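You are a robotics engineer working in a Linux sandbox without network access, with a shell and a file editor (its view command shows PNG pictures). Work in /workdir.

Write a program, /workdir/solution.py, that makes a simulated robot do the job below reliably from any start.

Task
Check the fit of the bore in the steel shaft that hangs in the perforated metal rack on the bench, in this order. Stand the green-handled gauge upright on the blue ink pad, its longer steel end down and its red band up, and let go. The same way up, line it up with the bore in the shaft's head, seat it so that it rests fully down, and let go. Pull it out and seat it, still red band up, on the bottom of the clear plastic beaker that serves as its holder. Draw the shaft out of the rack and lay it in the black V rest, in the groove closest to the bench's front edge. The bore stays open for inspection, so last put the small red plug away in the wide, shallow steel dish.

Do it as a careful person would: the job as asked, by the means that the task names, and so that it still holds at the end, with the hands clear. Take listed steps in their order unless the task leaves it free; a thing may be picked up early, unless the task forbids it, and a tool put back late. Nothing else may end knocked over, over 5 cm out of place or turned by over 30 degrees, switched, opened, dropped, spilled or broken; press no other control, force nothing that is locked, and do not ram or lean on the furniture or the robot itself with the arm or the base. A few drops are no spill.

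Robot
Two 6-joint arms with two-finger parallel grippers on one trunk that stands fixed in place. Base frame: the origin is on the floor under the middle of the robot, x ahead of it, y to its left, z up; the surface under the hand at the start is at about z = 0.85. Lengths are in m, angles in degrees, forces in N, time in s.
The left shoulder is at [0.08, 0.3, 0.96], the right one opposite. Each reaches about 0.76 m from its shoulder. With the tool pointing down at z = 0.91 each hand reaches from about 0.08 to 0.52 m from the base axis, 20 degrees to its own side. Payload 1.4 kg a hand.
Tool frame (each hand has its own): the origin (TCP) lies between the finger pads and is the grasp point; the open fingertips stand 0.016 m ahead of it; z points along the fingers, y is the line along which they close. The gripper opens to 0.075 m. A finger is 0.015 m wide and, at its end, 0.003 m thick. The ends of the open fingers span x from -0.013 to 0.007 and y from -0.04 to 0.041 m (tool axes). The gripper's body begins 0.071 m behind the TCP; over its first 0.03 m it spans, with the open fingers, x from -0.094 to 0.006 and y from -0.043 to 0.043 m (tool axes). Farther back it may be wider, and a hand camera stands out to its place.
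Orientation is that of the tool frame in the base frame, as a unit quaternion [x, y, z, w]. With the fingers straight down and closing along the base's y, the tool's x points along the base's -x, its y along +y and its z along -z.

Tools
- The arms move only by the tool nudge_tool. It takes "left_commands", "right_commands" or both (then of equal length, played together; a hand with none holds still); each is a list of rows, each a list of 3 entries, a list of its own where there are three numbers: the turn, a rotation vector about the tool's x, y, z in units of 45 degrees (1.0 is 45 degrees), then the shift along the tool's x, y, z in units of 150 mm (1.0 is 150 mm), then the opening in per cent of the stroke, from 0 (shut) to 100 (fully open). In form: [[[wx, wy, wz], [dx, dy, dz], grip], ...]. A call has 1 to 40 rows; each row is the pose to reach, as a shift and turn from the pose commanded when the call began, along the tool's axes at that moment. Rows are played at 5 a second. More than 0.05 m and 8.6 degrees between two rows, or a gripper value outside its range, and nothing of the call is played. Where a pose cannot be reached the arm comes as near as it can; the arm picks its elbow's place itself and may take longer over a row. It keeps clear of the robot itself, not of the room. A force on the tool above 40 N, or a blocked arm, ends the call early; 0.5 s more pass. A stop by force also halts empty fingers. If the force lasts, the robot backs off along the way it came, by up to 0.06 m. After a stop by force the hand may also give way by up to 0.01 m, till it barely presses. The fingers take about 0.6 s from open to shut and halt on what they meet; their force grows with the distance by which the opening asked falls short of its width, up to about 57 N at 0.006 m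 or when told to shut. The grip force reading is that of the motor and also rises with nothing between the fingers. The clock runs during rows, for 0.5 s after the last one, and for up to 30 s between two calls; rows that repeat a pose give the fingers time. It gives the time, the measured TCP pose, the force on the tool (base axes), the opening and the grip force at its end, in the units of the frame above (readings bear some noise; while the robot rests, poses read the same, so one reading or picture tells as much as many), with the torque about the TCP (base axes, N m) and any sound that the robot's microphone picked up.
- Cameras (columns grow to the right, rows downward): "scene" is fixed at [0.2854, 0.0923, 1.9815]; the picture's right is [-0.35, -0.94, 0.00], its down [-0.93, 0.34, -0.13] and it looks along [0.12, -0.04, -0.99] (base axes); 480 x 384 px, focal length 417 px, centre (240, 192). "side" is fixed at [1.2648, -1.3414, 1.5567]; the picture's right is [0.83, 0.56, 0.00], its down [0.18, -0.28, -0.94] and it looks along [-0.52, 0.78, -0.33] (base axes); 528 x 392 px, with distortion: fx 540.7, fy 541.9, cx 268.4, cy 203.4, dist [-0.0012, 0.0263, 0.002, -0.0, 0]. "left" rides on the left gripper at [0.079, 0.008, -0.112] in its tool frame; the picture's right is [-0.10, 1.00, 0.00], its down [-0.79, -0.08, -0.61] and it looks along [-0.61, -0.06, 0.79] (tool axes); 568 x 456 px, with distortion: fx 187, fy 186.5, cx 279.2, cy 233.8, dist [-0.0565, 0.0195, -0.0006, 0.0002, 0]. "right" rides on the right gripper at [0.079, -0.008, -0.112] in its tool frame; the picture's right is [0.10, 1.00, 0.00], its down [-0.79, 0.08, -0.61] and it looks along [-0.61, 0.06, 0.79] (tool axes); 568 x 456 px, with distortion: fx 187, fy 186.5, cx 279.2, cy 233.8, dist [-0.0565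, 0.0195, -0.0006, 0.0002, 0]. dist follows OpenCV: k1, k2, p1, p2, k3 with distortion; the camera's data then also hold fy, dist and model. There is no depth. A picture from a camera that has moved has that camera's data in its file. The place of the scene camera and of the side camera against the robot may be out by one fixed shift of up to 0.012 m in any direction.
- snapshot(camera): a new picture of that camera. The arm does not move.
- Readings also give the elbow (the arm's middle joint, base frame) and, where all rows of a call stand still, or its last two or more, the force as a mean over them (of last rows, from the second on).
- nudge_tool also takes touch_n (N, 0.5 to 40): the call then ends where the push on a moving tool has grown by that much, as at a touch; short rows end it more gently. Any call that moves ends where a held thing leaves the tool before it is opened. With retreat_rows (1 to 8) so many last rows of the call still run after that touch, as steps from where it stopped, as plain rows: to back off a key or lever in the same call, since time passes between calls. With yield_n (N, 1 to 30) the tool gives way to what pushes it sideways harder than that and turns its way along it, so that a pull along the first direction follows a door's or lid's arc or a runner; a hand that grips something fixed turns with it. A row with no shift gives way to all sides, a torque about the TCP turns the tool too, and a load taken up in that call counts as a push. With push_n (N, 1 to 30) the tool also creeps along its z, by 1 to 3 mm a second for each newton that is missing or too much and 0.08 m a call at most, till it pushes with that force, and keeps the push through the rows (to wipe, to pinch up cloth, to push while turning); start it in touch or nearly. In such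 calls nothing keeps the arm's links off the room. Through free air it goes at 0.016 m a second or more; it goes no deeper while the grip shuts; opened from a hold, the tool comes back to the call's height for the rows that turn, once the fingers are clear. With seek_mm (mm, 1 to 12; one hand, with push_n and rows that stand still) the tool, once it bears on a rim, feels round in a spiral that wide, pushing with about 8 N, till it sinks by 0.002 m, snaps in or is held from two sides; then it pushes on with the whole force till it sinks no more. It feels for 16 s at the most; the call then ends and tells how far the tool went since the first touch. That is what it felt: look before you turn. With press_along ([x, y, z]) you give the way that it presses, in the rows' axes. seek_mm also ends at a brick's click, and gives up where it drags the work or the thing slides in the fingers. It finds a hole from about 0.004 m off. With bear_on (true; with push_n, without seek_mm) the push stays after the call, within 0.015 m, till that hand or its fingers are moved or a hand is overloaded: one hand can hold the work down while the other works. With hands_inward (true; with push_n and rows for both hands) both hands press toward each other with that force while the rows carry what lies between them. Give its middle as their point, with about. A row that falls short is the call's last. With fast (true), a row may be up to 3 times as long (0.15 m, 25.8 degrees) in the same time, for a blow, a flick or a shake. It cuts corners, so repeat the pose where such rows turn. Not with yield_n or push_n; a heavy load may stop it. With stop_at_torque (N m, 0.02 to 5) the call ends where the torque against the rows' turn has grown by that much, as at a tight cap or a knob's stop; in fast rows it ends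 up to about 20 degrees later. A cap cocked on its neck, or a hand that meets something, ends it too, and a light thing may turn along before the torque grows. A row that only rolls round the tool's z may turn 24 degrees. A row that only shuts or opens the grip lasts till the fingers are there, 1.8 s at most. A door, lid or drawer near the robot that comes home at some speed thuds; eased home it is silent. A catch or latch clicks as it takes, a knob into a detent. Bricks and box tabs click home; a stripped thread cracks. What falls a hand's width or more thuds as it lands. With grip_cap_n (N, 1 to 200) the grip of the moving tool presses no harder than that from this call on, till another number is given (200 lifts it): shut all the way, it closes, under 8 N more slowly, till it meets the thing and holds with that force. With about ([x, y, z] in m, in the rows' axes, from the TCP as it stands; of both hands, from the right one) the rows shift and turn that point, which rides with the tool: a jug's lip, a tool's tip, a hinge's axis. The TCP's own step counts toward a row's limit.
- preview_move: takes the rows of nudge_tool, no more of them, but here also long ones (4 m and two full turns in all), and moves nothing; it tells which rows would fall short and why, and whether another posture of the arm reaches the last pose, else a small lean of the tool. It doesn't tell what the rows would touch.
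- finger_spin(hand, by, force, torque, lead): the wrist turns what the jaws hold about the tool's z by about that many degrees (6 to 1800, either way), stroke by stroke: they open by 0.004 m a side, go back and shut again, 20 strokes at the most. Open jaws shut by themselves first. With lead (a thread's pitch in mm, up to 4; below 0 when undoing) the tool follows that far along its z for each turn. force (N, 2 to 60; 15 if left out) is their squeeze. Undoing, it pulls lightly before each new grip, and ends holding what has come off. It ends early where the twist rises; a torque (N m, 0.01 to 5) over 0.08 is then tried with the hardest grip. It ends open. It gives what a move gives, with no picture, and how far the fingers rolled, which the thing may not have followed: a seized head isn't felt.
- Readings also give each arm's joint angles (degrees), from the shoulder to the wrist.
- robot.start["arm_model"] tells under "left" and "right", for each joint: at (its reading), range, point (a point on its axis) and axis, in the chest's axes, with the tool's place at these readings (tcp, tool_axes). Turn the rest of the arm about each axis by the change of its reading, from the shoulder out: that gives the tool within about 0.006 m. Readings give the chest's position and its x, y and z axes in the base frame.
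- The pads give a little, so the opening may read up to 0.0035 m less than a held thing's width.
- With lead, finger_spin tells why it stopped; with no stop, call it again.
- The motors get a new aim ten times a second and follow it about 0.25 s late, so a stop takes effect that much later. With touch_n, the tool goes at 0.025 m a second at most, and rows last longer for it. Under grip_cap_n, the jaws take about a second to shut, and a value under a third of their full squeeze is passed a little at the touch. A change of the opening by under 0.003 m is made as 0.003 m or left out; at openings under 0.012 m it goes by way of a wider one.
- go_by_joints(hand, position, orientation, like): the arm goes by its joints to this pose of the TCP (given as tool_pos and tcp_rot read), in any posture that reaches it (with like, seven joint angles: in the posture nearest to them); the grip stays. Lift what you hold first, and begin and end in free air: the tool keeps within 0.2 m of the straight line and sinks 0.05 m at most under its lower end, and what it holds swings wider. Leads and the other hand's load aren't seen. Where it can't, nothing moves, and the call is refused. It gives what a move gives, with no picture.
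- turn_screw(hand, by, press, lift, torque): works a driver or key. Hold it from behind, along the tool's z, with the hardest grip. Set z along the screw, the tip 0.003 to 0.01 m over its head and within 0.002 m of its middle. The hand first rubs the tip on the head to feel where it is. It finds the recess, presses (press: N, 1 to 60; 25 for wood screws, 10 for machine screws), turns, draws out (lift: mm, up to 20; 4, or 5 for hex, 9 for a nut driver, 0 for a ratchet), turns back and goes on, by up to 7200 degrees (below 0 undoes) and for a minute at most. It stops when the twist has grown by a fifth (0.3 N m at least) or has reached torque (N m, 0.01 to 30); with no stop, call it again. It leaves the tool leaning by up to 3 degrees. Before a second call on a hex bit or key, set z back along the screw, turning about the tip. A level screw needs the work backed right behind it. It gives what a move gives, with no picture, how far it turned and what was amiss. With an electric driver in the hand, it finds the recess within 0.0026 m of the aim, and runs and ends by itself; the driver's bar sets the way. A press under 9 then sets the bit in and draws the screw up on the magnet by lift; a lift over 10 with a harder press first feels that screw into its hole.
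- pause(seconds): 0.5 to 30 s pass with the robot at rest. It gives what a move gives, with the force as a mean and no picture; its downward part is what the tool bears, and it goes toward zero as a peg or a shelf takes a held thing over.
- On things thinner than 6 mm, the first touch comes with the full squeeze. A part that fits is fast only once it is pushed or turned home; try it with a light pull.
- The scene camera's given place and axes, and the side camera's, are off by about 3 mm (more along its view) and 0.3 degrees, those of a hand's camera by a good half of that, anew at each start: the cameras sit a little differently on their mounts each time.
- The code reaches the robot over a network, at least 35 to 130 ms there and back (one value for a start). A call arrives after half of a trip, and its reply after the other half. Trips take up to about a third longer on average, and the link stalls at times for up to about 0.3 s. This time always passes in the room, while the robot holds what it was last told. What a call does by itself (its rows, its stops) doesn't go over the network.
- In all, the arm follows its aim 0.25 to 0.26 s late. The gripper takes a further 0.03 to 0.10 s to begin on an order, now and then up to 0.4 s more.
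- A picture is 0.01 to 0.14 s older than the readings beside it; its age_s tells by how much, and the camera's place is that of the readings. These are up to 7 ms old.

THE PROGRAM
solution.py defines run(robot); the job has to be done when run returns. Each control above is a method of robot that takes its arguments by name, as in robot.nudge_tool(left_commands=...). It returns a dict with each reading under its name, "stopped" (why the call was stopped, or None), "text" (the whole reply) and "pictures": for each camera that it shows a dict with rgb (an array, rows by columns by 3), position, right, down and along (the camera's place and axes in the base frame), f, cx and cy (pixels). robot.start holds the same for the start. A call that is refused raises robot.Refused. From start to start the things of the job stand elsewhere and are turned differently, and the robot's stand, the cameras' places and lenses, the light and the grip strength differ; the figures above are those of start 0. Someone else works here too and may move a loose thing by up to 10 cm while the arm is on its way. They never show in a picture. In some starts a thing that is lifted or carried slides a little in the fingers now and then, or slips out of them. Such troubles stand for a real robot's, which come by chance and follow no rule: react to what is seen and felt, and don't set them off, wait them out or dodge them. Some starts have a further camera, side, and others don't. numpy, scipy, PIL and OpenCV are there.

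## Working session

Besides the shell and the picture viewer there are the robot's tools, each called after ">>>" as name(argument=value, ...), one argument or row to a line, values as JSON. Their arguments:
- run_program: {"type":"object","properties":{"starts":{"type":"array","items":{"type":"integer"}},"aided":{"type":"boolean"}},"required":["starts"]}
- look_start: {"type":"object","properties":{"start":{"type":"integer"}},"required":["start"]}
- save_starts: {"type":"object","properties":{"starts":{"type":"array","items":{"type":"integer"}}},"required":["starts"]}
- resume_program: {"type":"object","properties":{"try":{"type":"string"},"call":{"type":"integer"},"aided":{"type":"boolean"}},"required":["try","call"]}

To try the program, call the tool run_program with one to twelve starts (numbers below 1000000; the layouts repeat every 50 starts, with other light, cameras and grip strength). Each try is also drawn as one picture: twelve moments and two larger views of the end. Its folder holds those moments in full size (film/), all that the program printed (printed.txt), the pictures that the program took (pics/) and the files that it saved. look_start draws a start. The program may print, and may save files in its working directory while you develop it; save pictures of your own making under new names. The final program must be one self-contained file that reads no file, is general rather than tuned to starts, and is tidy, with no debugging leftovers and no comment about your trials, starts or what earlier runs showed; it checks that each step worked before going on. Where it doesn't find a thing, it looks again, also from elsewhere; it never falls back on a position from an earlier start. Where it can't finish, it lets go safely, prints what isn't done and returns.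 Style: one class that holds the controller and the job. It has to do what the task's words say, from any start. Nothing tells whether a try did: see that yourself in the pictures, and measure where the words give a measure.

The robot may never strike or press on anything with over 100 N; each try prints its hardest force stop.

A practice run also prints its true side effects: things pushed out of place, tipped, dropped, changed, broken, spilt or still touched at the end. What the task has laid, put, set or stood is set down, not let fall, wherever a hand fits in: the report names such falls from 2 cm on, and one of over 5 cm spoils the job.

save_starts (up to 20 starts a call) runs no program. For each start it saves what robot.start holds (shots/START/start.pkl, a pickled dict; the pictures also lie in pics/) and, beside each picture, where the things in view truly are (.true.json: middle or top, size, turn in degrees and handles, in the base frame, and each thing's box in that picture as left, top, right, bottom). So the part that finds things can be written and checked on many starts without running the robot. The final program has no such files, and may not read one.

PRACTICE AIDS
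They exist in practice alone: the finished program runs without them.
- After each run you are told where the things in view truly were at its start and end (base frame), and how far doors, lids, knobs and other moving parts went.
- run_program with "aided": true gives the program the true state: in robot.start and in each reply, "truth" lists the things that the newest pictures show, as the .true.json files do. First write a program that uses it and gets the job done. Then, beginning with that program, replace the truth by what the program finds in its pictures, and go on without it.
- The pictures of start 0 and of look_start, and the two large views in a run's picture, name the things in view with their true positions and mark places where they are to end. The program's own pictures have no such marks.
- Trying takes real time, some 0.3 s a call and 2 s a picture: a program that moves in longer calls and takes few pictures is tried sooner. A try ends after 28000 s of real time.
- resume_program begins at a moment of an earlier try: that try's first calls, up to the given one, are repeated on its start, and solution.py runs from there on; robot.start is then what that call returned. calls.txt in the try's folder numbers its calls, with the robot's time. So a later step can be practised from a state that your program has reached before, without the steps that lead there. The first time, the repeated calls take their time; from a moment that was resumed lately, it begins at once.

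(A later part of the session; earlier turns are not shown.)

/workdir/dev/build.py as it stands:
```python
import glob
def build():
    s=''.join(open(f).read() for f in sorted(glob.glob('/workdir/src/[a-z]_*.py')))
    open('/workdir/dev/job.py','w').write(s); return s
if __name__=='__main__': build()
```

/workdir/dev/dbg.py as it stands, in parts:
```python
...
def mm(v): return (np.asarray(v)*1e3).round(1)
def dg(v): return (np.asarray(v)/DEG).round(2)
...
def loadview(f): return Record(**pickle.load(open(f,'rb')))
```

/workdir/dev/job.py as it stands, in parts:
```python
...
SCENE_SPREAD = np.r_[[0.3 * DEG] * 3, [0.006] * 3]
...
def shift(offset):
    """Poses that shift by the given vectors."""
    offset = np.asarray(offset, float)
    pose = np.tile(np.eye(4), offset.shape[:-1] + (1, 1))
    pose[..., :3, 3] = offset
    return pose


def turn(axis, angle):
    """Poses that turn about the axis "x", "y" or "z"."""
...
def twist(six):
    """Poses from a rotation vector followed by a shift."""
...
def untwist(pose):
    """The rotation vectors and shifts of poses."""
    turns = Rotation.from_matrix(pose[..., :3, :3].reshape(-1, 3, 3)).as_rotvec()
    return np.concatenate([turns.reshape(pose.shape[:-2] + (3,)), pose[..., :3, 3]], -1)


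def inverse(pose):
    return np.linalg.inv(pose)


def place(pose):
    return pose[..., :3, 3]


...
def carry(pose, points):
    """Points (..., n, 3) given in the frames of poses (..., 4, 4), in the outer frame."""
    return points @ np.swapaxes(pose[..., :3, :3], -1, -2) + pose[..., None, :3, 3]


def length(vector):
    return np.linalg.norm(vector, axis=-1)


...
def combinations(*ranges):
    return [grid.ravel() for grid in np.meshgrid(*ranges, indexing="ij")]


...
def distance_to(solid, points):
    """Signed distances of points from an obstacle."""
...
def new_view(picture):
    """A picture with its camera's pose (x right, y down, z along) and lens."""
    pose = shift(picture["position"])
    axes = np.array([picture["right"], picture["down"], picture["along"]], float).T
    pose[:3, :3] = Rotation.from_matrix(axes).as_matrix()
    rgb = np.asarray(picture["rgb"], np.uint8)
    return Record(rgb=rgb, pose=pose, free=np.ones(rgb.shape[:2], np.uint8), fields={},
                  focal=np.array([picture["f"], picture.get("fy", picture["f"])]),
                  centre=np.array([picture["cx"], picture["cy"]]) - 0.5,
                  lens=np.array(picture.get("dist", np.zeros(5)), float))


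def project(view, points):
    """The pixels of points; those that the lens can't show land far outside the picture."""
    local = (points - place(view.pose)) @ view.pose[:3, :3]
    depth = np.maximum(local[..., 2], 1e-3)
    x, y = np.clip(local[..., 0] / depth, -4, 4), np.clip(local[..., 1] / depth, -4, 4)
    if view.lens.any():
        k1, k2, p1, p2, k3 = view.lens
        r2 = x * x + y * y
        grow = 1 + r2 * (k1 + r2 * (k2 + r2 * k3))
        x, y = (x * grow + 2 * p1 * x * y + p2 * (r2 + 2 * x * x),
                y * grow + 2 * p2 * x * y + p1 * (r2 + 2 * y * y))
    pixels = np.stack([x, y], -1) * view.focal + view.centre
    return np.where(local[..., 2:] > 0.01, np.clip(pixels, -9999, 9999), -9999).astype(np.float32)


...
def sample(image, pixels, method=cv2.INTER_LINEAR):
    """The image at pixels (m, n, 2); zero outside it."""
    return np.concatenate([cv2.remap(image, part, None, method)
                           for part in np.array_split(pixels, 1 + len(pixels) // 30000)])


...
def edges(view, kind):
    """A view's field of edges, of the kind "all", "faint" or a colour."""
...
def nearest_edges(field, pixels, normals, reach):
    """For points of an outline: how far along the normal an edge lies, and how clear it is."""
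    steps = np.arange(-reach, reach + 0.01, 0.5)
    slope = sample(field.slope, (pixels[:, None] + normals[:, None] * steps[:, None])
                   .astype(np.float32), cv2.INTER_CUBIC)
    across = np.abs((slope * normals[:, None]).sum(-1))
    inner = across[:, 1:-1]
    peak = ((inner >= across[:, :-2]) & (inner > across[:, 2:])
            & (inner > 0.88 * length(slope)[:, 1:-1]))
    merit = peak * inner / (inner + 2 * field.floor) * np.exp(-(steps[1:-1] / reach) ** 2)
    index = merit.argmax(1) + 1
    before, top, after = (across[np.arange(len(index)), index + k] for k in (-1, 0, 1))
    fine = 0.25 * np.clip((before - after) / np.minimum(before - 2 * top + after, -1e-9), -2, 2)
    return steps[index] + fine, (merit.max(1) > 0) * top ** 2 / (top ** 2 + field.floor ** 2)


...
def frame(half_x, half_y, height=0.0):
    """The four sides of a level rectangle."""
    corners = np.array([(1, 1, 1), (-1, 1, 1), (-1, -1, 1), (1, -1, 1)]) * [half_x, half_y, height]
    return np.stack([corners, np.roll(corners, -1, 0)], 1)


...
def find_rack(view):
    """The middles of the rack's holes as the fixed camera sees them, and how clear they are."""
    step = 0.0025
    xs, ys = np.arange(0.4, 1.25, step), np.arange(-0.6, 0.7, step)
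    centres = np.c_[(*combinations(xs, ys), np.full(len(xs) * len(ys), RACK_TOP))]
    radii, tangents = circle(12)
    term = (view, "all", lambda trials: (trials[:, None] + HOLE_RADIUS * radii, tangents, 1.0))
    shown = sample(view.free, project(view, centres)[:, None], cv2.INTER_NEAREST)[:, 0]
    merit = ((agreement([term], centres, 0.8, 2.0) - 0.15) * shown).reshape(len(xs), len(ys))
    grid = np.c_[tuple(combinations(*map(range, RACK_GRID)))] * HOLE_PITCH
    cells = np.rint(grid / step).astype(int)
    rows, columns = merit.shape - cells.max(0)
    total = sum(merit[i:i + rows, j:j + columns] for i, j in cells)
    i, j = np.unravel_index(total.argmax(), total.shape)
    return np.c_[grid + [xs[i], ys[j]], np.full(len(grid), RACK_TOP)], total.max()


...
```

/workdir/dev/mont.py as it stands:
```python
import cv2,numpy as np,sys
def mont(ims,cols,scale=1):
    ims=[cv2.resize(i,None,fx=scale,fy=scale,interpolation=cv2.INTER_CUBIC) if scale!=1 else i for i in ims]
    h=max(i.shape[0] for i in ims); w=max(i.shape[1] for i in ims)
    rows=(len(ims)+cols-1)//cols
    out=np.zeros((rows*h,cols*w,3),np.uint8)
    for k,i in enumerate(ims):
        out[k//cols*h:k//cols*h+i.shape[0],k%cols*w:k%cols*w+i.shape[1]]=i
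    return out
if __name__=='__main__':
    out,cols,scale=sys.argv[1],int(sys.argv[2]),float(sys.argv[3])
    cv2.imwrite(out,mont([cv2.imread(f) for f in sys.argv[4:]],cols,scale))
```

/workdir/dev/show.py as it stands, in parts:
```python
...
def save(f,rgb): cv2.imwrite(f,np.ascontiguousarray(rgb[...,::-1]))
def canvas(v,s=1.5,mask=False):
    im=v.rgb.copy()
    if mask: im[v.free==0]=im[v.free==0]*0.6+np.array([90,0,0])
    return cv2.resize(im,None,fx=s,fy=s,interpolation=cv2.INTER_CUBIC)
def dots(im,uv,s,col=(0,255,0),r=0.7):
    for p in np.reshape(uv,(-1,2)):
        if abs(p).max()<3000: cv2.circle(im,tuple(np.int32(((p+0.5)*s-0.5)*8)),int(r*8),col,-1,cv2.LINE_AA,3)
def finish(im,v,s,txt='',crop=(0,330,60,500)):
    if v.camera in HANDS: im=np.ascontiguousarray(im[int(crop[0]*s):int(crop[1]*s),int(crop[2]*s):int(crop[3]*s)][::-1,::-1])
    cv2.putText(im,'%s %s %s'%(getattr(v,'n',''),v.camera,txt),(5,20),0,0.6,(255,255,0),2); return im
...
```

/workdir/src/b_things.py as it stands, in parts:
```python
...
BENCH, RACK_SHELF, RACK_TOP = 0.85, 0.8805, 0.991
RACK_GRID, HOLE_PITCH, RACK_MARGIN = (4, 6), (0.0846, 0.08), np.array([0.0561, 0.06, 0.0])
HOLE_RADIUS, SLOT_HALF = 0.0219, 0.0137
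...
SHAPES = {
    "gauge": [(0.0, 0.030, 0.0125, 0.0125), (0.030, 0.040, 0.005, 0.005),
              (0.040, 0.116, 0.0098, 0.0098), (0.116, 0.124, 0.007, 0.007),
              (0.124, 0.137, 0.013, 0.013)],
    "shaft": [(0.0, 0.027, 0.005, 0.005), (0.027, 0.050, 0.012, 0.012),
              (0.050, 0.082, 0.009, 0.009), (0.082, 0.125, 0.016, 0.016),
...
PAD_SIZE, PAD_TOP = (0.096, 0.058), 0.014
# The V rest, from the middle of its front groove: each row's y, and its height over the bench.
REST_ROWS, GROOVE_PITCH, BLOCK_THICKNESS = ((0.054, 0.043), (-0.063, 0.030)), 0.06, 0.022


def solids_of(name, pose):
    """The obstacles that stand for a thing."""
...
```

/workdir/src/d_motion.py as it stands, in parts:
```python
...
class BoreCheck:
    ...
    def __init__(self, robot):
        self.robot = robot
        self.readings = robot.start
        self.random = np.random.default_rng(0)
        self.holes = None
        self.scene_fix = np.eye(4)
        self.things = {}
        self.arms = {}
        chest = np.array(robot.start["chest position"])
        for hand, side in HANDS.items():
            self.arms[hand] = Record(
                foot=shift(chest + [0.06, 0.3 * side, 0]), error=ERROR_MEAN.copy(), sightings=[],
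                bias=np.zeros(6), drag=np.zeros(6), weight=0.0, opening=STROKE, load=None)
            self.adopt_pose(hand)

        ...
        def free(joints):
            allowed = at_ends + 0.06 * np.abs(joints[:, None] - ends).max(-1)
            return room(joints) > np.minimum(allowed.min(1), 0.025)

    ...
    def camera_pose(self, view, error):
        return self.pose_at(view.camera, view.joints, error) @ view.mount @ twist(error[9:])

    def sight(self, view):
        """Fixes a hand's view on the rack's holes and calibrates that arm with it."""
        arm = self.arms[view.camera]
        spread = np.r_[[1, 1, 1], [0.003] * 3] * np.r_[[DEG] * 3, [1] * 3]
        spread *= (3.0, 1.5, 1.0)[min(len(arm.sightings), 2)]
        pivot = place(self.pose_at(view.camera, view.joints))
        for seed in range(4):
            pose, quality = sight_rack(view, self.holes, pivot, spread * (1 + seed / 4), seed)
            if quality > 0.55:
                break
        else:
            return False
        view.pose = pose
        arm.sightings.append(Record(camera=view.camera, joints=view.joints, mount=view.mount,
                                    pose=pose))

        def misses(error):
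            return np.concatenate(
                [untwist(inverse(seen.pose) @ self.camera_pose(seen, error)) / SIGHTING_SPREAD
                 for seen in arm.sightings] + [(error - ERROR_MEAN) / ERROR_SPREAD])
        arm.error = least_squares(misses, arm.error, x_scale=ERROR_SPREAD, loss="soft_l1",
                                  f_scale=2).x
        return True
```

View /workdir/v/a.png

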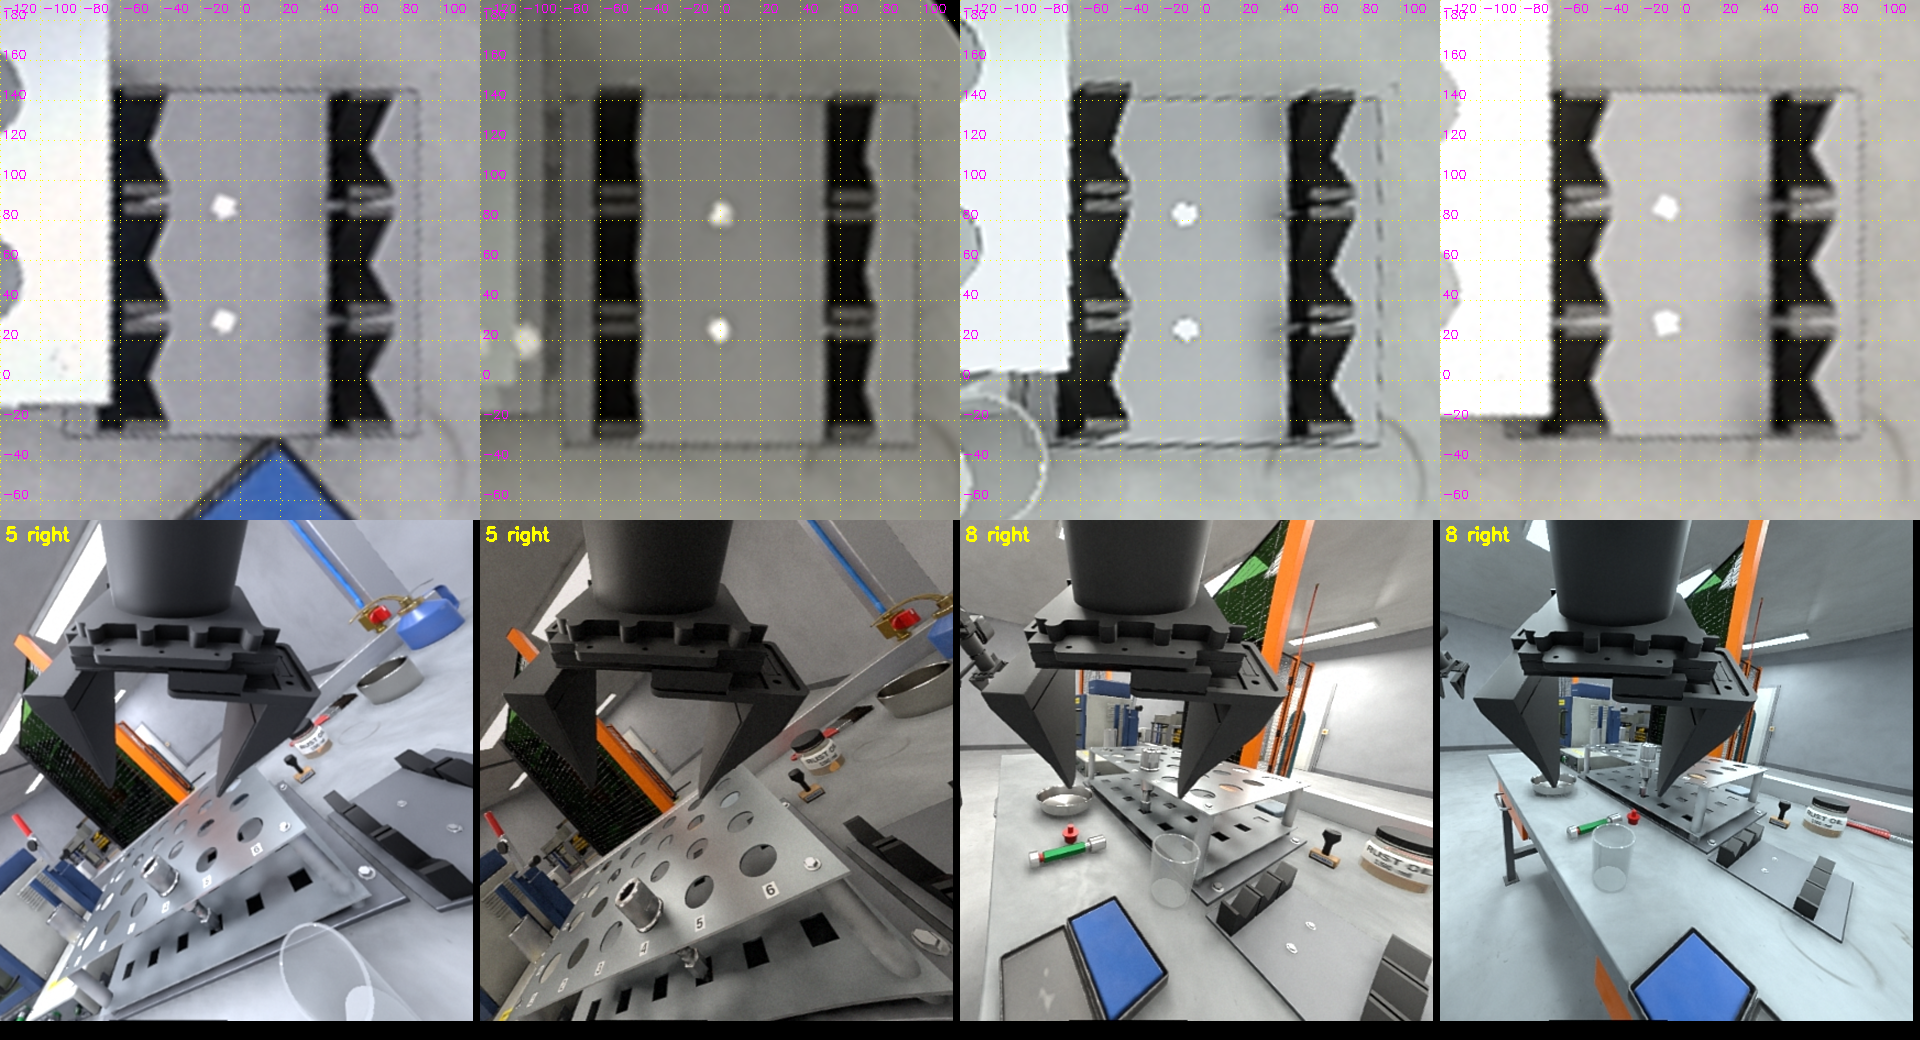

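```bash
cd /workdir; cp -r src src_old; cat > src/c_vision.py <<'E'


def new_view(picture):
    """A picture with its camera's pose (x right, y down, z along) and lens."""
    pose = shift(picture["position"])
    axes = np.array([picture["right"], picture["down"], picture["along"]], float).T
    pose[:3, :3] = Rotation.from_matrix(axes).as_matrix()
    rgb = np.asarray(picture["rgb"], np.uint8)
    return Record(rgb=rgb, pose=pose, free=np.ones(rgb.shape[:2], np.uint8), fields={},
                  focal=np.array([picture["f"], picture.get("fy", picture["f"])]),
                  centre=np.array([picture["cx"], picture["cy"]]) - 0.5,
                  lens=np.array(picture.get("dist", np.zeros(5)), float))


def project(view, points):
    """The pixels of points; those that the lens can't show land far outside the picture."""
    local = ((points - place(view.pose)) @ view.pose[:3, :3]).astype(np.float32)
    depth = np.maximum(local[..., 2], 1e-3)
    x, y = np.clip(local[..., 0] / depth, -4, 4), np.clip(local[..., 1] / depth, -4, 4)
    if view.lens.any():
        k1, k2, p1, p2, k3 = view.lens.tolist()
        r2 = x * x + y * y
        grow = 1 + r2 * (k1 + r2 * (k2 + r2 * k3))
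        x, y = (x * grow + 2 * p1 * x * y + p2 * (r2 + 2 * x * x),
                y * grow + 2 * p2 * x * y + p1 * (r2 + 2 * y * y))
    pixels = np.stack([x, y], -1) * view.focal + view.centre
    return np.where(local[..., 2:] > 0.01, np.clip(pixels, -9999, 9999), -9999).astype(np.float32)


def sample(image, pixels, method=cv2.INTER_LINEAR):
    """The image at pixels (m, n, 2); zero outside it."""
    return np.concatenate([cv2.remap(image, part, None, method)
                           for part in np.array_split(pixels, 1 + len(pixels) // 30000)])


def shade(view, kind):
    """How "red", "green", "blue" or "dark" each pixel is, from 0 to 1, whatever the light."""
    image = np.log(cv2.GaussianBlur(view.rgb.astype(np.float32), (0, 0), 0.6) + 12)
    if kind == "dark":
        grey = image.max(2)
        return np.clip((np.percentile(grey[::4, ::4], 75) - grey - 0.4) / 0.7, 0, 1)
    image -= np.median((image - image.mean(2, keepdims=True))[::4, ::4], axis=(0, 1))
    channel = ["red", "green", "blue"].index(kind)
    return np.clip((image[..., channel] - np.delete(image, channel, 2).mean(2)) / 0.5, 0, 1)


def field(view, kind):
    """A view's shade and edges of one kind: "all" edges, "faint" ones, or those of a shade."""
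    if kind not in view.fields:
        if kind in ("all", "faint"):
            image = np.log(view.rgb.astype(np.float32) + 25).mean(2)
        else:
            image = shade(view, kind).astype(np.float32)
        floor = {"all": 0.012, "faint": 0.005}.get(kind, 0.08)
        smooth = cv2.GaussianBlur(image, (0, 0), 0.8)
        slope = np.dstack([cv2.Sobel(smooth, -1, 1, 0), cv2.Sobel(smooth, -1, 0, 1)]) / 8
        slope *= view.free[..., None]
        gx, gy = slope[..., 0], slope[..., 1]
        power = gx * gx + gy * gy
        weight = power / (cv2.dilate(power, np.ones((3, 3))) + 1e-12) / (power + floor ** 2)
        layers = np.dstack([(gx * gx - gy * gy) * weight, 2 * gx * gy * weight, image * view.free])
        view.fields[kind] = Record(slope=slope, floor=floor, layers={0: layers})
    return view.fields[kind]


def trace(term, poses):
    """A term's pixels, unit normals and weights, with its thing at each of the poses."""
    pixels = project(term.view, carry(poses, term.points))
    weights = term.weights * sample(term.view.free, pixels, cv2.INTER_NEAREST)
    if term.directions is None:
        return pixels, None, weights
    along = project(term.view, carry(poses, term.points + 0.001 * term.directions)) - pixels
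    return pixels, along[..., ::-1] * [-1, 1] / (length(along)[..., None] + 1e-6), weights


def agreement(terms, poses, blur, doubt=1.0):
    """How well outlines lie on edges and spots on their shade, from about 0 to 1."""
    total, count = np.zeros(len(poses)), doubt
    for term in terms:
        layers = field(term.view, term.kind).layers
        if blur not in layers:
            gain = np.sqrt(1 + blur * blur / 1.2)
            layers[blur] = cv2.GaussianBlur(layers[0], (0, 0), blur) * np.float32([gain, gain, 1])
        pixels, normals, weights = trace(term, poses)
        seen = sample(layers[blur], pixels)
        if normals is None:
            match = np.where(weights < 0, seen[..., 2] - 1, seen[..., 2])
        else:
            nx, ny = normals[..., 0], normals[..., 1]
            match = seen[..., 0] * (nx * nx - ny * ny) + seen[..., 1] * 2 * nx * ny
        total, count = total + (match * weights).sum(-1), count + np.abs(weights).sum(-1)
    return total / count


def thinned(terms, count):
    """The same terms with about so many outline points in all."""
    step = 1 + sum(len(term.points) for term in terms) // count
    return [term if term.directions is None else Record(
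        view=term.view, kind=term.kind, points=term.points[::step],
        directions=term.directions[::step], weights=term.weights[::step] * step) for term in terms]


def search(terms, moved, spread, blurs, seed):
    """The parameters, about zero within their spread, at which the terms agree best."""
    random, elite, crowd = np.random.default_rng(seed), 24, 500
    trials = spread * random.standard_normal((4 * crowd, len(spread)))
    trials[0] = 0
    doubt = 1 + 0.2 * sum(np.abs(term.weights).sum() for term in terms)
    for blur in np.repeat(blurs, 2):
        merit = (agreement(terms, moved(trials), blur, doubt)
                 - 0.004 * ((trials / spread) ** 2).sum(1))
        best = trials[np.argsort(-merit)[:elite]]
        a, b, c, d = random.integers(0, elite, (4, crowd))
        trials = (best[np.minimum(a, b)] + 0.5 * (best[c] - best[d]) * random.random((crowd, 1))
                  + 0.15 * blur / blurs[0] * spread * random.standard_normal((crowd, len(spread)))
                  * random.random((crowd, 1)))
        trials[:elite] = best
    return best[0]


def nearest_edges(edges, pixels, normals, reach):
    """For points of an outline: how far along the normal an edge lies, and how clear it is."""
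    steps = np.arange(-reach, reach + 0.01, 0.5)
    slope = sample(edges.slope, (pixels[:, None] + normals[:, None] * steps[:, None])
                   .astype(np.float32), cv2.INTER_CUBIC)
    across = np.abs((slope * normals[:, None]).sum(-1))
    inner = across[:, 1:-1]
    peak = ((inner >= across[:, :-2]) & (inner > across[:, 2:])
            & (inner > 0.88 * length(slope)[:, 1:-1]))
    merit = peak * inner / (inner + 2 * edges.floor) * np.exp(-(steps[1:-1] / reach) ** 2)
    index = merit.argmax(1) + 1
    before, top, after = (across[np.arange(len(index)), index + k] for k in (-1, 0, 1))
    fine = 0.25 * np.clip((before - after) / np.minimum(before - 2 * top + after, -1e-9), -2, 2)
    return steps[index] + fine, (merit.max(1) > 0) * top ** 2 / (top ** 2 + edges.floor ** 2)


def refine(terms, moved, found, spread):
    """Draws the outlines onto the nearest edges."""
    terms = [term for term in terms if term.directions is not None]
    for reach in (4, 3, 2.5, 2, 2) if terms else ():
        rows, poses = [], moved(found + np.vstack([0 * spread, np.diag(spread / 100)]))
        for term in terms:
            pixels, normals, weights = trace(term, poses)
            slopes = 100 * ((pixels[1:] - pixels[0]) * normals[0]).sum(-1).T
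            misses, clear = nearest_edges(field(term.view, term.kind), pixels[0], normals[0], reach)
            rows.append((slopes, misses, clear * weights[0] * (np.abs(slopes).max(1) < 200)))
        slopes, misses, weights = map(np.concatenate, zip(*rows))
        step = np.zeros(len(spread))
        for _ in range(4):
            trust = weights / (1 + ((misses - slopes @ step) / (0.25 * reach)) ** 2)
            step = np.linalg.solve(slopes.T @ (slopes * trust[:, None]) + np.eye(len(spread)),
                                   slopes.T @ (trust * misses) - found / spread)
        found = found + step * spread
    return found


def fit(model, views, guess, pivot, spread, blurs=(3, 2, 1), seed=0):
    """The pose near a guess at which a model fits the views best, and how well it fits there.

    The spread tells how far the thing may be turned about and shifted along the pivot's axes.
    """
    spread = np.maximum(spread, 1e-6)

    def moved(trials):
        return pivot @ twist(trials) @ inverse(pivot) @ guess

    def terms_at(pose):
        return [term for view in views for term in model(view, pose) if len(term.points)]

    found = search(thinned(terms_at(guess), 300), moved, spread, blurs, seed)
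    pose = moved(refine(terms_at(moved(found)), moved, found, spread))
    return pose, agreement(terms_at(pose), pose[None], 1, doubt=4.0)[0]


def circles(rings, count):
    """Points and tangents on level circles, each given by its height and radius."""
    angle, (height, radius) = np.arange(count) * 2 * np.pi / count, np.transpose(rings)[..., None]
    cos, sin = np.cos(angle) + 0 * radius, np.sin(angle) + 0 * radius
    return (np.stack([radius * cos, radius * sin, height + 0 * cos], -1).reshape(-1, 3),
            np.stack([-sin, cos, 0 * cos], -1).reshape(-1, 3) * np.repeat(radius, count)[:, None]
            * 2 * np.pi / count)


def strokes(lines, step):
    """Points and steps along straight lines, given as pairs of ends."""
    points, steps = [np.zeros((0, 3))], [np.zeros((0, 3))]
    for first, last in np.reshape(lines, (-1, 2, 3)):
        count = max(1, int(round(length(last - first) / step)))
        points.append(first + np.outer((np.arange(count) + 0.5) / count, last - first))
        steps.append(np.tile((last - first) / count, (count, 1)))
    return np.vstack(points), np.vstack(steps)


def rectangle(half_x, half_y, height):
    corners = np.array([(1, 1, 1), (-1, 1, 1), (-1, -1, 1), (1, -1, 1)]) * [half_x, half_y, height]
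    return np.stack([corners, np.roll(corners, -1, 0)], 1)


def contour(sections, eye):
    """The rims and flanks of round sections, as seen from a point in their frame."""
    rings = [ring for bottom, top, lower, upper in sections
             for ring in ((bottom, lower), (top, upper))]
    flanks = []
    for bottom, top, lower, upper in sections:
        share = (lower + (upper - lower) * (eye[2] - bottom) / (top - bottom)) / length(eye[:2])
        for side in (1, -1) if abs(share) < 1 else ():
            spin = turn("z", np.arctan2(eye[1], eye[0]) + side * np.arccos(share))
            flanks.append(carry(spin, np.array([(lower, 0, bottom), (upper, 0, top)])))
    count = 16 + int(800 * max(radius for _, radius in rings))
    return [np.vstack(part) for part in zip(circles(rings, count), strokes(flanks, 0.003))]


def blocked(view, points, solids, way=1):
    """Whether the line of sight passes through solids before points (way 1) or behind (-1)."""
    rays = place(view.pose) - points
    shares = np.minimum(np.geomspace(0.001, 0.3, 30) / length(rays)[:, None], 1)
    along = points[:, None] + way * rays[:, None] * shares[..., None]
    return np.any([distance_to(solid, along).min(1) < -0.0003 for solid in solids]
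                  + [np.zeros(len(points), bool)], 0)


def term_of(view, pose, kind, points, steps, weights, screens, backdrops=()):
    """What a view can show of an outline (with steps along it) or of spots (steps None).

    Points behind the screens or before the backdrops are left out, and an outline counts by
    its length in the picture.
    """
    points = np.asarray(points, float)
    placed = carry(pose, points)
    pixels = project(view, placed)
    weights = weights * np.ones(len(points))
    if steps is not None:
        weights *= np.minimum(length(project(view, carry(pose, points + steps)) - pixels) / 4, 1.5)
    shown = sample(view.free, pixels[None], cv2.INTER_NEAREST)[0] > 0
    shown[shown] = ~(blocked(view, placed[shown], screens)
                     | blocked(view, placed[shown], backdrops, -1))
    return Record(view=view, kind=kind, points=points[shown], weights=weights[shown],
                  directions=None if steps is None else (steps / length(steps)[:, None])[shown])


def rack_model(holes):
    """The rims of the rack's holes, the slots in its shelf, and its front edges."""
    low, high = holes.min(0) - RACK_MARGIN, holes.max(0) + RACK_MARGIN
    rim, round_steps = circles([(0, HOLE_RADIUS)], 24)
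    slot, square_steps = strokes(rectangle(SLOT_HALF, SLOT_HALF, RACK_SHELF - RACK_TOP), 0.006)
    front, front_steps = strokes([[(low[0], y, z - 0.003) for y in (low[1], high[1])]
                                  for z in (RACK_TOP, RACK_SHELF)], 0.01)
    points = np.vstack([(holes[:, None] + np.vstack([rim, slot])).reshape(-1, 3), front])
    steps = np.vstack([np.tile(np.vstack([round_steps, square_steps]), (len(holes), 1)),
                       front_steps])

    def model(view, pose):
        rays = place(view.pose) - points
        crossing = points + rays * (RACK_TOP - points[:, 2:]) / np.maximum(rays[:, 2:], 1e-3)
        covered = ((crossing > low - 0.003) & (crossing < high + 0.003))[:, :2].all(1)
        shown = np.where(points[:, 2] < RACK_TOP - 0.01, ~covered, rays[:, 2] > 0.015)
        steep = np.minimum(1, 4 * np.abs(rays[:, 2]) / length(rays))
        return [term_of(view, pose, "all", points[shown], steps[shown], steep[shown], [])]
    return model


def thing_model(name, screens):
    """A function that gives the terms of a thing in a view, apart from what the screens hide."""
    def model(view, pose):
        eye = place(inverse(pose) @ view.pose)
        size = 0.012 * view.focal[0] / length(eye)
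        terms = [term_of(view, pose, kind, np.array(spots)[:, :3], None,
                         np.array(spots)[:, 3] * size / 4, screens)
                 for kind, spots in SPOTS.get(name, {}).items()]
        if name == "pad":
            outline = strokes(rectangle(PAD_SIZE[0] / 2, PAD_SIZE[1] / 2, PAD_TOP), 0.005)
            return terms + [term_of(view, pose, "blue", *outline, 1, screens)]
        if name == "rest":
            return terms + [term_of(view, pose, "dark", *strokes(rest_lines(eye), 0.006), 1, screens)]
        own = solids_of(name, pose) if len(SHAPES[name]) > 1 else []
        for kind, chosen in OUTLINES[name].items():
            backdrops = [own[index] for index in chosen] if kind in ("red", "green") else []
            terms.append(term_of(view, pose, kind, *contour([SHAPES[name][k] for k in chosen], eye),
                                 1, screens + own, backdrops))
        return terms
    return model


def rest_lines(eye):
    """The outline of the V rest's two rows of blocks: the near foot and the far grooves."""
    lines = []
    for y, height in REST_ROWS:
        near = np.sign(eye[1] - y) * BLOCK_THICKNESS / 2
        lines.append([(-0.029, y + near, 0.004), (2 * GROOVE_PITCH + 0.029, y + near, 0.004)])
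        for x, side in zip(*combinations(np.arange(3) * GROOVE_PITCH, (-1, 1))):
            lines.append([(x, y - near, height - GROOVE_DEPTH),
                          (x + side * GROOVE_DEPTH, y - near, height)])
    return lines


def find_rack(view):
    """The middles of the rack's holes as the fixed camera sees them, and how clear they are."""
    step = 0.0025
    xs, ys = np.arange(0.4, 1.25, step), np.arange(-0.6, 0.7, step)
    centres = np.c_[(*combinations(xs, ys), np.full(len(xs) * len(ys), RACK_TOP))]
    rim, steps = circles([(0, HOLE_RADIUS)], 12)
    term = Record(view=view, kind="all", points=rim, directions=steps * 100, weights=1.0)
    shown = sample(view.free, project(view, centres)[:, None], cv2.INTER_NEAREST)[:, 0]
    merit = ((agreement([term], shift(centres), 0.8, 2.0) - 0.15) * shown).reshape(len(xs), -1)
    grid = np.c_[tuple(combinations(*map(range, RACK_GRID)))] * HOLE_PITCH
    cells = np.rint(grid / step).astype(int)
    rows, columns = merit.shape - cells.max(0)
    total = sum(merit[i:i + rows, j:j + columns] for i, j in cells)
    i, j = np.unravel_index(total.argmax(), total.shape)
    return np.c_[grid + [xs[i], ys[j]], np.full(len(grid), RACK_TOP)], total.max()


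def sight_rack(view, holes, pivot, spread, seed=0):
    """The camera's pose at which the rack fits a view, and how well it fits."""
    motion, quality = fit(rack_model(holes), [view], np.eye(4), shift(pivot), spread,
                          (5, 3, 2, 1, 0.6), seed)
    return inverse(motion) @ view.pose, quality
E
python - <<'E'
s=open('/workdir/src/b_things.py').read()
s=s.replace('''REST_ROWS, GROOVE_PITCH, BLOCK_THICKNESS = ((0.054, 0.043), (-0.063, 0.030)), 0.06, 0.022
''','''REST_ROWS, BLOCK_THICKNESS = ((0.054, 0.043), (-0.063, 0.030)), 0.022
GROOVE_PITCH, GROOVE_DEPTH = 0.06, 0.022

# How things look: which sections have which kind of edges, and spots (x, y, z, weight) that
# have a shade or, with a weight below zero, lack it.
OUTLINES = {"gauge": {"green": [2], "all": [0, 1, 4]}, "shaft": {"all": range(7)},
            "plug": {"red": range(3)}, "beaker": {"faint": [0]}, "dish": {"all": [0]}}
SPOTS = {
    "gauge": {"green": [(0, 0, z, 2) for z in (0.05, 0.064, 0.078, 0.092, 0.106)],
              "red": [(0, 0, 0.120, 4)]},
    "plug": {"red": [(x, y, 0.016, 2) for x in (-0.007, 0.007) for y in (-0.007, 0.007)]},
    "pad": {"blue": [(x, y, PAD_TOP, 2) for x in (-0.038, 0, 0.038) for y in (-0.02, 0.02)],
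            "dark": [(x, y, 0.005, w) for x in (-0.035, 0, 0.035)
                     for y, w in ((0.06, 2), (0.09, 2), (-0.06, -2), (-0.09, -2))]},
    "rest": {"dark": [(x, y, z, w) for x in np.arange(-0.015, 0.14, 0.03) for y, z, w in
                      [(y, height / 2, 2) for y, height in REST_ROWS] + [(-0.004, 0.004, -1)]]},
}
''')
open('/workdir/src/b_things.py','w').write(s)
s=open('/workdir/src/d_motion.py').read()
s=s.replace("quality > 0.55","quality > 0.3")
open('/workdir/src/d_motion.py','w').write(s)
E
python dev/build.py; cd dev; cat > t_rack.py <<'E'
from show import *
import glob
class Fake(BoreCheck):
    def __init__(s,v):
        class R: start=v.read
        super().__init__(R)
if __name__=='__main__':
  for run in sys.argv[1:]:
    fs=sorted(glob.glob('/workdir/runs/%s/v0*.pkl'%run))[:9]; v=loadview(fs[0]); J=Fake(v)
    J.holes,_=find_rack(v); p0=v.pose; pose,q=sight_rack(v,J.holes,place(v.pose),SCENE_SPREAD)
    print(run,'scene q %.2f'%q,mm(place(pose)-place(p0)),'bore',mm(J.holes[2]-v.T['bore']['c']))
    ims=[]; v.pose=pose; V=[v]
    for f in fs[1:]:
        v=loadview(f); h=v.camera; v.pose=J.camera_pose(v,J.arms[h].error); p0=v.pose; t=time.time(); ok=J.sight(v); e=J.arms[h].error
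        r=untwist(inverse(J.camera_pose(v,e))@v.pose); T=rack_model(J.holes)(v,np.eye(4)); q=agreement(T,np.eye(4)[None],1,4)[0]
        q2=agreement(T,shift([[0.01,0.02,0]]),1,4)[0]
        print('  ',v.n,ok,'q %.2f %.2f'%(q,q2),'resid',dg(r[:3]),mm(r[3:]),'err',dg(e[:6]),mm(e[6:9]),dg(e[9:12]),mm(e[12:]),'%.1fs'%(time.time()-t))
        im=canvas(v,1.5); dots(im,trace(T[0],np.eye(4)[None])[0],1.5,r=0.5); ims.append(finish(im,v,1.5)); V.append(v)
    for v in V: v.fields={}; v.holes=J.holes
    pickle.dump([vars(v) for v in V],open('/workdir/v/cal_%s.pkl'%run,'wb'))
    save('/workdir/v/a.png',mont(ims,3))
E
python t_rack.py 011_start3 011_start21 011_start38 011_start12
```

```text
011_start3 scene q 0.61 [-4.5 -0.4 10.8] bore [ 2.5  3.  -8. ]
   1 True q 0.54 0.07 resid [-0.    0.01  0.03] [-0.1  0.1 -0. ] err [ 0.01  0.13 -0.31  0.96 -2.36  0.92] [-0.2 -2.7  2.3] [-0.    0.    0.01] [-0.2  0.2 -0. ] 0.3s
   2 True q 0.49 0.06 resid [-0.02 -0.23  0.05] [-0.3 -0.8 -0.3] err [ 0.09  0.29 -0.02  0.83 -2.09  1.2 ] [-0.2 -2.6  2.3] [-0.08 -0.02  0.03] [-2.2  0.3 -0.5] 0.3s
   3 True q 0.52 0.11 resid [-0.01  0.1   0.47] [-0.7  0.6 -0.2] err [-0.23  0.49 -0.2   0.7  -2.48  1.13] [-1.5 -0.4  2.6] [-0.06 -0.01  0.04] [-2.3  0.7 -0.2] 0.4s
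   4 True q 0.38 0.16 resid [-0.08  0.12 -0.05] [0.8 0.1 1. ] err [-0.34  0.47 -0.23  0.74 -2.48  1.04] [-0.5 -0.2  1.9] [-0.06  0.02  0.06] [-1.8  1.  -0.6] 0.4s
   5 True q 0.58 0.06 resid [-0.01 -0.01 -0.03] [0.1 0.1 0. ] err [ 0.07  0.08 -0.37 -0.19  2.   -1.77] [-0.8  6.7  2.3] [-0.   -0.   -0.01] [0.3 0.2 0. ] 0.4s
   6 True q 0.53 0.12 resid [0.06 0.21 0.02] [ 0.5 -0.1  0.1] err [ 0.03  0.36 -0.29 -0.3   1.78 -2.  ] [-2.2  7.8  3.3] [-0.05  0.02 -0.01] [0.9 1.  0.1] 0.3s
   7 True q 0.54 0.13 resid [-0.06 -0.01 -0.3 ] [0.7 0.4 0.1] err [ 0.1   0.56 -0.34 -0.47  1.85 -2.06] [-3.8  7.4  3.5] [-0.06 -0.   -0.03] [1.2 1.8 0.6] 0.4s
   8 True q 0.39 0.18 resid [-0.04 -0.04 -0.02] [-0.4 -0.2  0.7] err [ 0.16  0.42 -0.28 -0.43  1.84 -2.04] [-2.9  7.5  2.6] [-0.05 -0.03 -0.05] [0.8 2.1 0.6] 0.4s
011_start21 scene q 0.55 [-9.9 -3.   1.6] bore [ 0. -7. -8.]
   1 True q 0.51 0.03 resid [-0.03 -0.02  0.  ] [-0.1  0.1 -0.1] err [ 0.01 -0.18 -0.56 -2.82  0.79 -0.73] [-10.   -2.    2.3] [-0.01 -0.01  0.  ] [-0.3  0.2 -0.1] 0.4s
   2 True q 0.51 0.05 resid [ 0.1  -0.19  0.  ] [-0.5 -0.8  0. ] err [ 0.37  0.11 -0.41 -2.66  1.31 -0.19] [-9.8 -4.6  2.8] [-0.07 -0.04  0.02] [-2.2  0.4 -0.4] 0.3s
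   3 True q 0.54 0.06 resid [-0.02  0.03  0.19] [-1.9  0.2  0.5] err [ 0.61  0.38 -0.39 -3.04  1.52 -0.09] [-13.3  -5.1   2.1] [-0.04 -0.02  0.05] [-4.1  1.8  1.6] 0.3s
   4 True q 0.41 0.12 resid [-0.13  0.14 -0.02] [ 0.1 -0.1  0.3] err [ 0.71  0.28 -0.32 -3.02  1.65 -0.09] [-13.1  -5.9   1.6] [-0.05  0.01  0.08] [-4.   1.9  1.6] 0.3s
   5 True q 0.57 0.03 resid [-0.01 -0.02 -0.01] [ 0.1  0.1 -0. ] err [-0.2   0.22 -0.24  1.38  1.75  2.16] [ 2.  -5.4  2.1] [-0.   -0.01 -0.  ] [ 0.1  0.3 -0. ] 0.3s
   6 True q 0.51 0.08 resid [0.13 0.11 0.14] [ 0.3  0.1 -0. ] err [-0.06  0.41 -0.17  1.25  1.7   2.21] [ 0.8 -5.9  2.8] [-0.02  0.02  0.01] [0.4 0.9 0.1] 0.4s
   7 True q 0.56 0.10 resid [-0.16 -0.01 -0.12] [ 0.5  0.2 -0. ] err [ 0.08  0.49 -0.25  1.16  1.76  2.26] [ 0.3 -7.2  2.6] [-0.05 -0.01 -0.02] [0.6 1.1 0.4] 0.3s
   8 True q 0.38 0.14 resid [-0.24 -0.09 -0.18] [ 0.  -1.7 -0.1] err [-0.04  0.25  0.1   0.92  1.59  2.17] [-0.1 -6.7  2.4] [-0.03 -0.06 -0.06] [0.7 0.8 0.9] 0.4s
011_start38 scene q 0.65 [-3.6 -1.   5.5] bore [ 0. -7. -8.]
   1 True q 0.53 0.13 resid [-0.    0.02  0.02] [-0.1 -0.   0. ] err [-0.09  0.43 -0.05  2.32 -2.71 -2.03] [  2.5 -11.2   0.8] [-0.    0.01  0.01] [-0.2 -0.   0. ] 0.4s
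   2 True q 0.52 0.11 resid [-0.02 -0.16 -0.06] [ 0.3 -0.4 -0.3] err [ 0.01  0.24  0.12  2.62 -2.46 -1.82] [  4.9 -10.4  -0.1] [-0.07 -0.02  0.  ] [-0.8 -1.  -0.6] 0.4s
   3 True q 0.54 0.09 resid [-0.08  0.09  0.27] [-0.1 -0.   0.2] err [-0.14  0.24  0.1   2.56 -2.58 -1.85] [ 4.8 -9.4 -0.2] [-0.07  0.02  0.03] [-0.9 -1.  -0.5] 0.4s
   4 True q 0.34 0.15 resid [0.02 0.1  0.12] [0.3 1.6 0.8] err [-0.21  0.25 -0.1   2.72 -2.62 -1.86] [ 5.8 -9.5 -1.1] [-0.05  0.04  0.05] [-0.7 -0.4 -1. ] 0.4s
   5 True q 0.40 0.17 resid [-0.05  0.02  0.03] [-0.1 -0.1 -0.1] err [-0.27  0.51 -0.03 -3.9  -0.8  -0.82] [-10.6 -10.7  -2.2] [-0.02  0.01  0.01] [-0.3 -0.1 -0.2] 0.4s
   6 True q 0.49 0.15 resid [ 0.35 -0.21 -0.2 ] [ 0.6  3.9 -1.9] err [ 1.09  0.84  0.62 -4.96  1.18 -0.38] [-20.8 -17.1   0.9] [0.04 0.07 0.08] [-1.3  5.8  1. ] 0.3s
   7 True q 0.51 0.15 resid [ 0.47 -0.11  0.08] [ 0.1  0.5 -0.8] err [ 1.53  0.87  0.28 -4.62  2.04 -0.17] [-20.9 -19.7   1.5] [0.13 0.17 0.19] [-2.2  5.4  0.8] 0.3s
   8 True q 0.32 0.19 resid [-0.96 -0.    0.27] [-0.3 -1.2 -0.5] err [ 1.05  0.98  0.31 -4.82  1.29 -0.31] [-24.  -17.8   3.1] [0.06 0.07 0.1 ] [-2.2  3.9  0.9] 0.4s
011_start12 scene q 0.64 [-6.6  1.3  8.8] bore [ 2.5  0.5 -8. ]
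   1 True q 0.51 0.11 resid [-0.01 -0.    0.03] [-0.   0.1 -0. ] err [ 0.03  0.24 -0.23  0.05 -1.15  4.26] [-3.   1.1  1.1] [-0.   -0.    0.01] [-0.1  0.1 -0.1] 0.4s
   2 True q 0.48 0.10 resid [ 0.07 -0.17  0.15] [-0.6 -0.1  0.1] err [ 0.38  0.54 -0.18  0.23 -0.81  4.92] [-3.9 -2.8  2.4] [-0.05 -0.02  0.01] [-0.8  1.1  0. ] 0.3s
   3 True q 0.50 0.12 resid [0.15 0.15 0.53] [ 0.1  1.1 -0.1] err [ 0.16  0.84 -0.24 -0.   -1.25  5.03] [-5.1 -3.2  4.8] [-0.03 -0.03 -0.02] [ 0.4  1.5 -0.7] 0.4s
   4 True q 0.35 0.15 resid [ 0.05  0.05 -0.19] [0.3 0.9 0.7] err [ 0.08  0.9  -0.47  0.26 -1.28  4.93] [-4.1 -3.3  3.9] [-0.05 -0.03 -0.03] [ 0.7  2.1 -1.1] 0.4s
   5 True q 0.51 0.10 resid [0.01 0.01 0.  ] [ 0.   0.1 -0. ] err [-0.09  0.32 -0.17  1.58 -1.66 -0.14] [  3.7 -10.8   1.7] [0. 0. 0.] [ 0.   0.3 -0. ] 0.3s
   6 True q 0.52 0.13 resid [ 0.05  0.16 -0.04] [ 0.2 -0.7  0.5] err [-0.99  0.45 -0.29  2.38 -2.53 -1.18] [ 5.7 -3.8  1.7] [-0.05  0.02 -0.01] [ 1.  -0.1 -0.3] 0.3s
   7 True q 0.51 0.14 resid [-0.03 -0.17 -0.33] [0.1 0.2 0.8] err [-1.13  0.58 -0.13  2.04 -2.62 -1.29] [ 4.5 -2.2  2.6] [-0.03 -0.03 -0.05] [ 0.7  0.5 -0.2] 0.4s
   8 True q 0.33 0.17 resid [ 0.02 -0.22 -0.04] [-0.2  1.1  0.8] err [-1.12  0.61 -0.32  2.19 -2.61 -1.25] [ 5.2 -1.7  1.9] [-0.01 -0.06 -0.07] [ 0.6  1.  -0.6] 0.4s
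```

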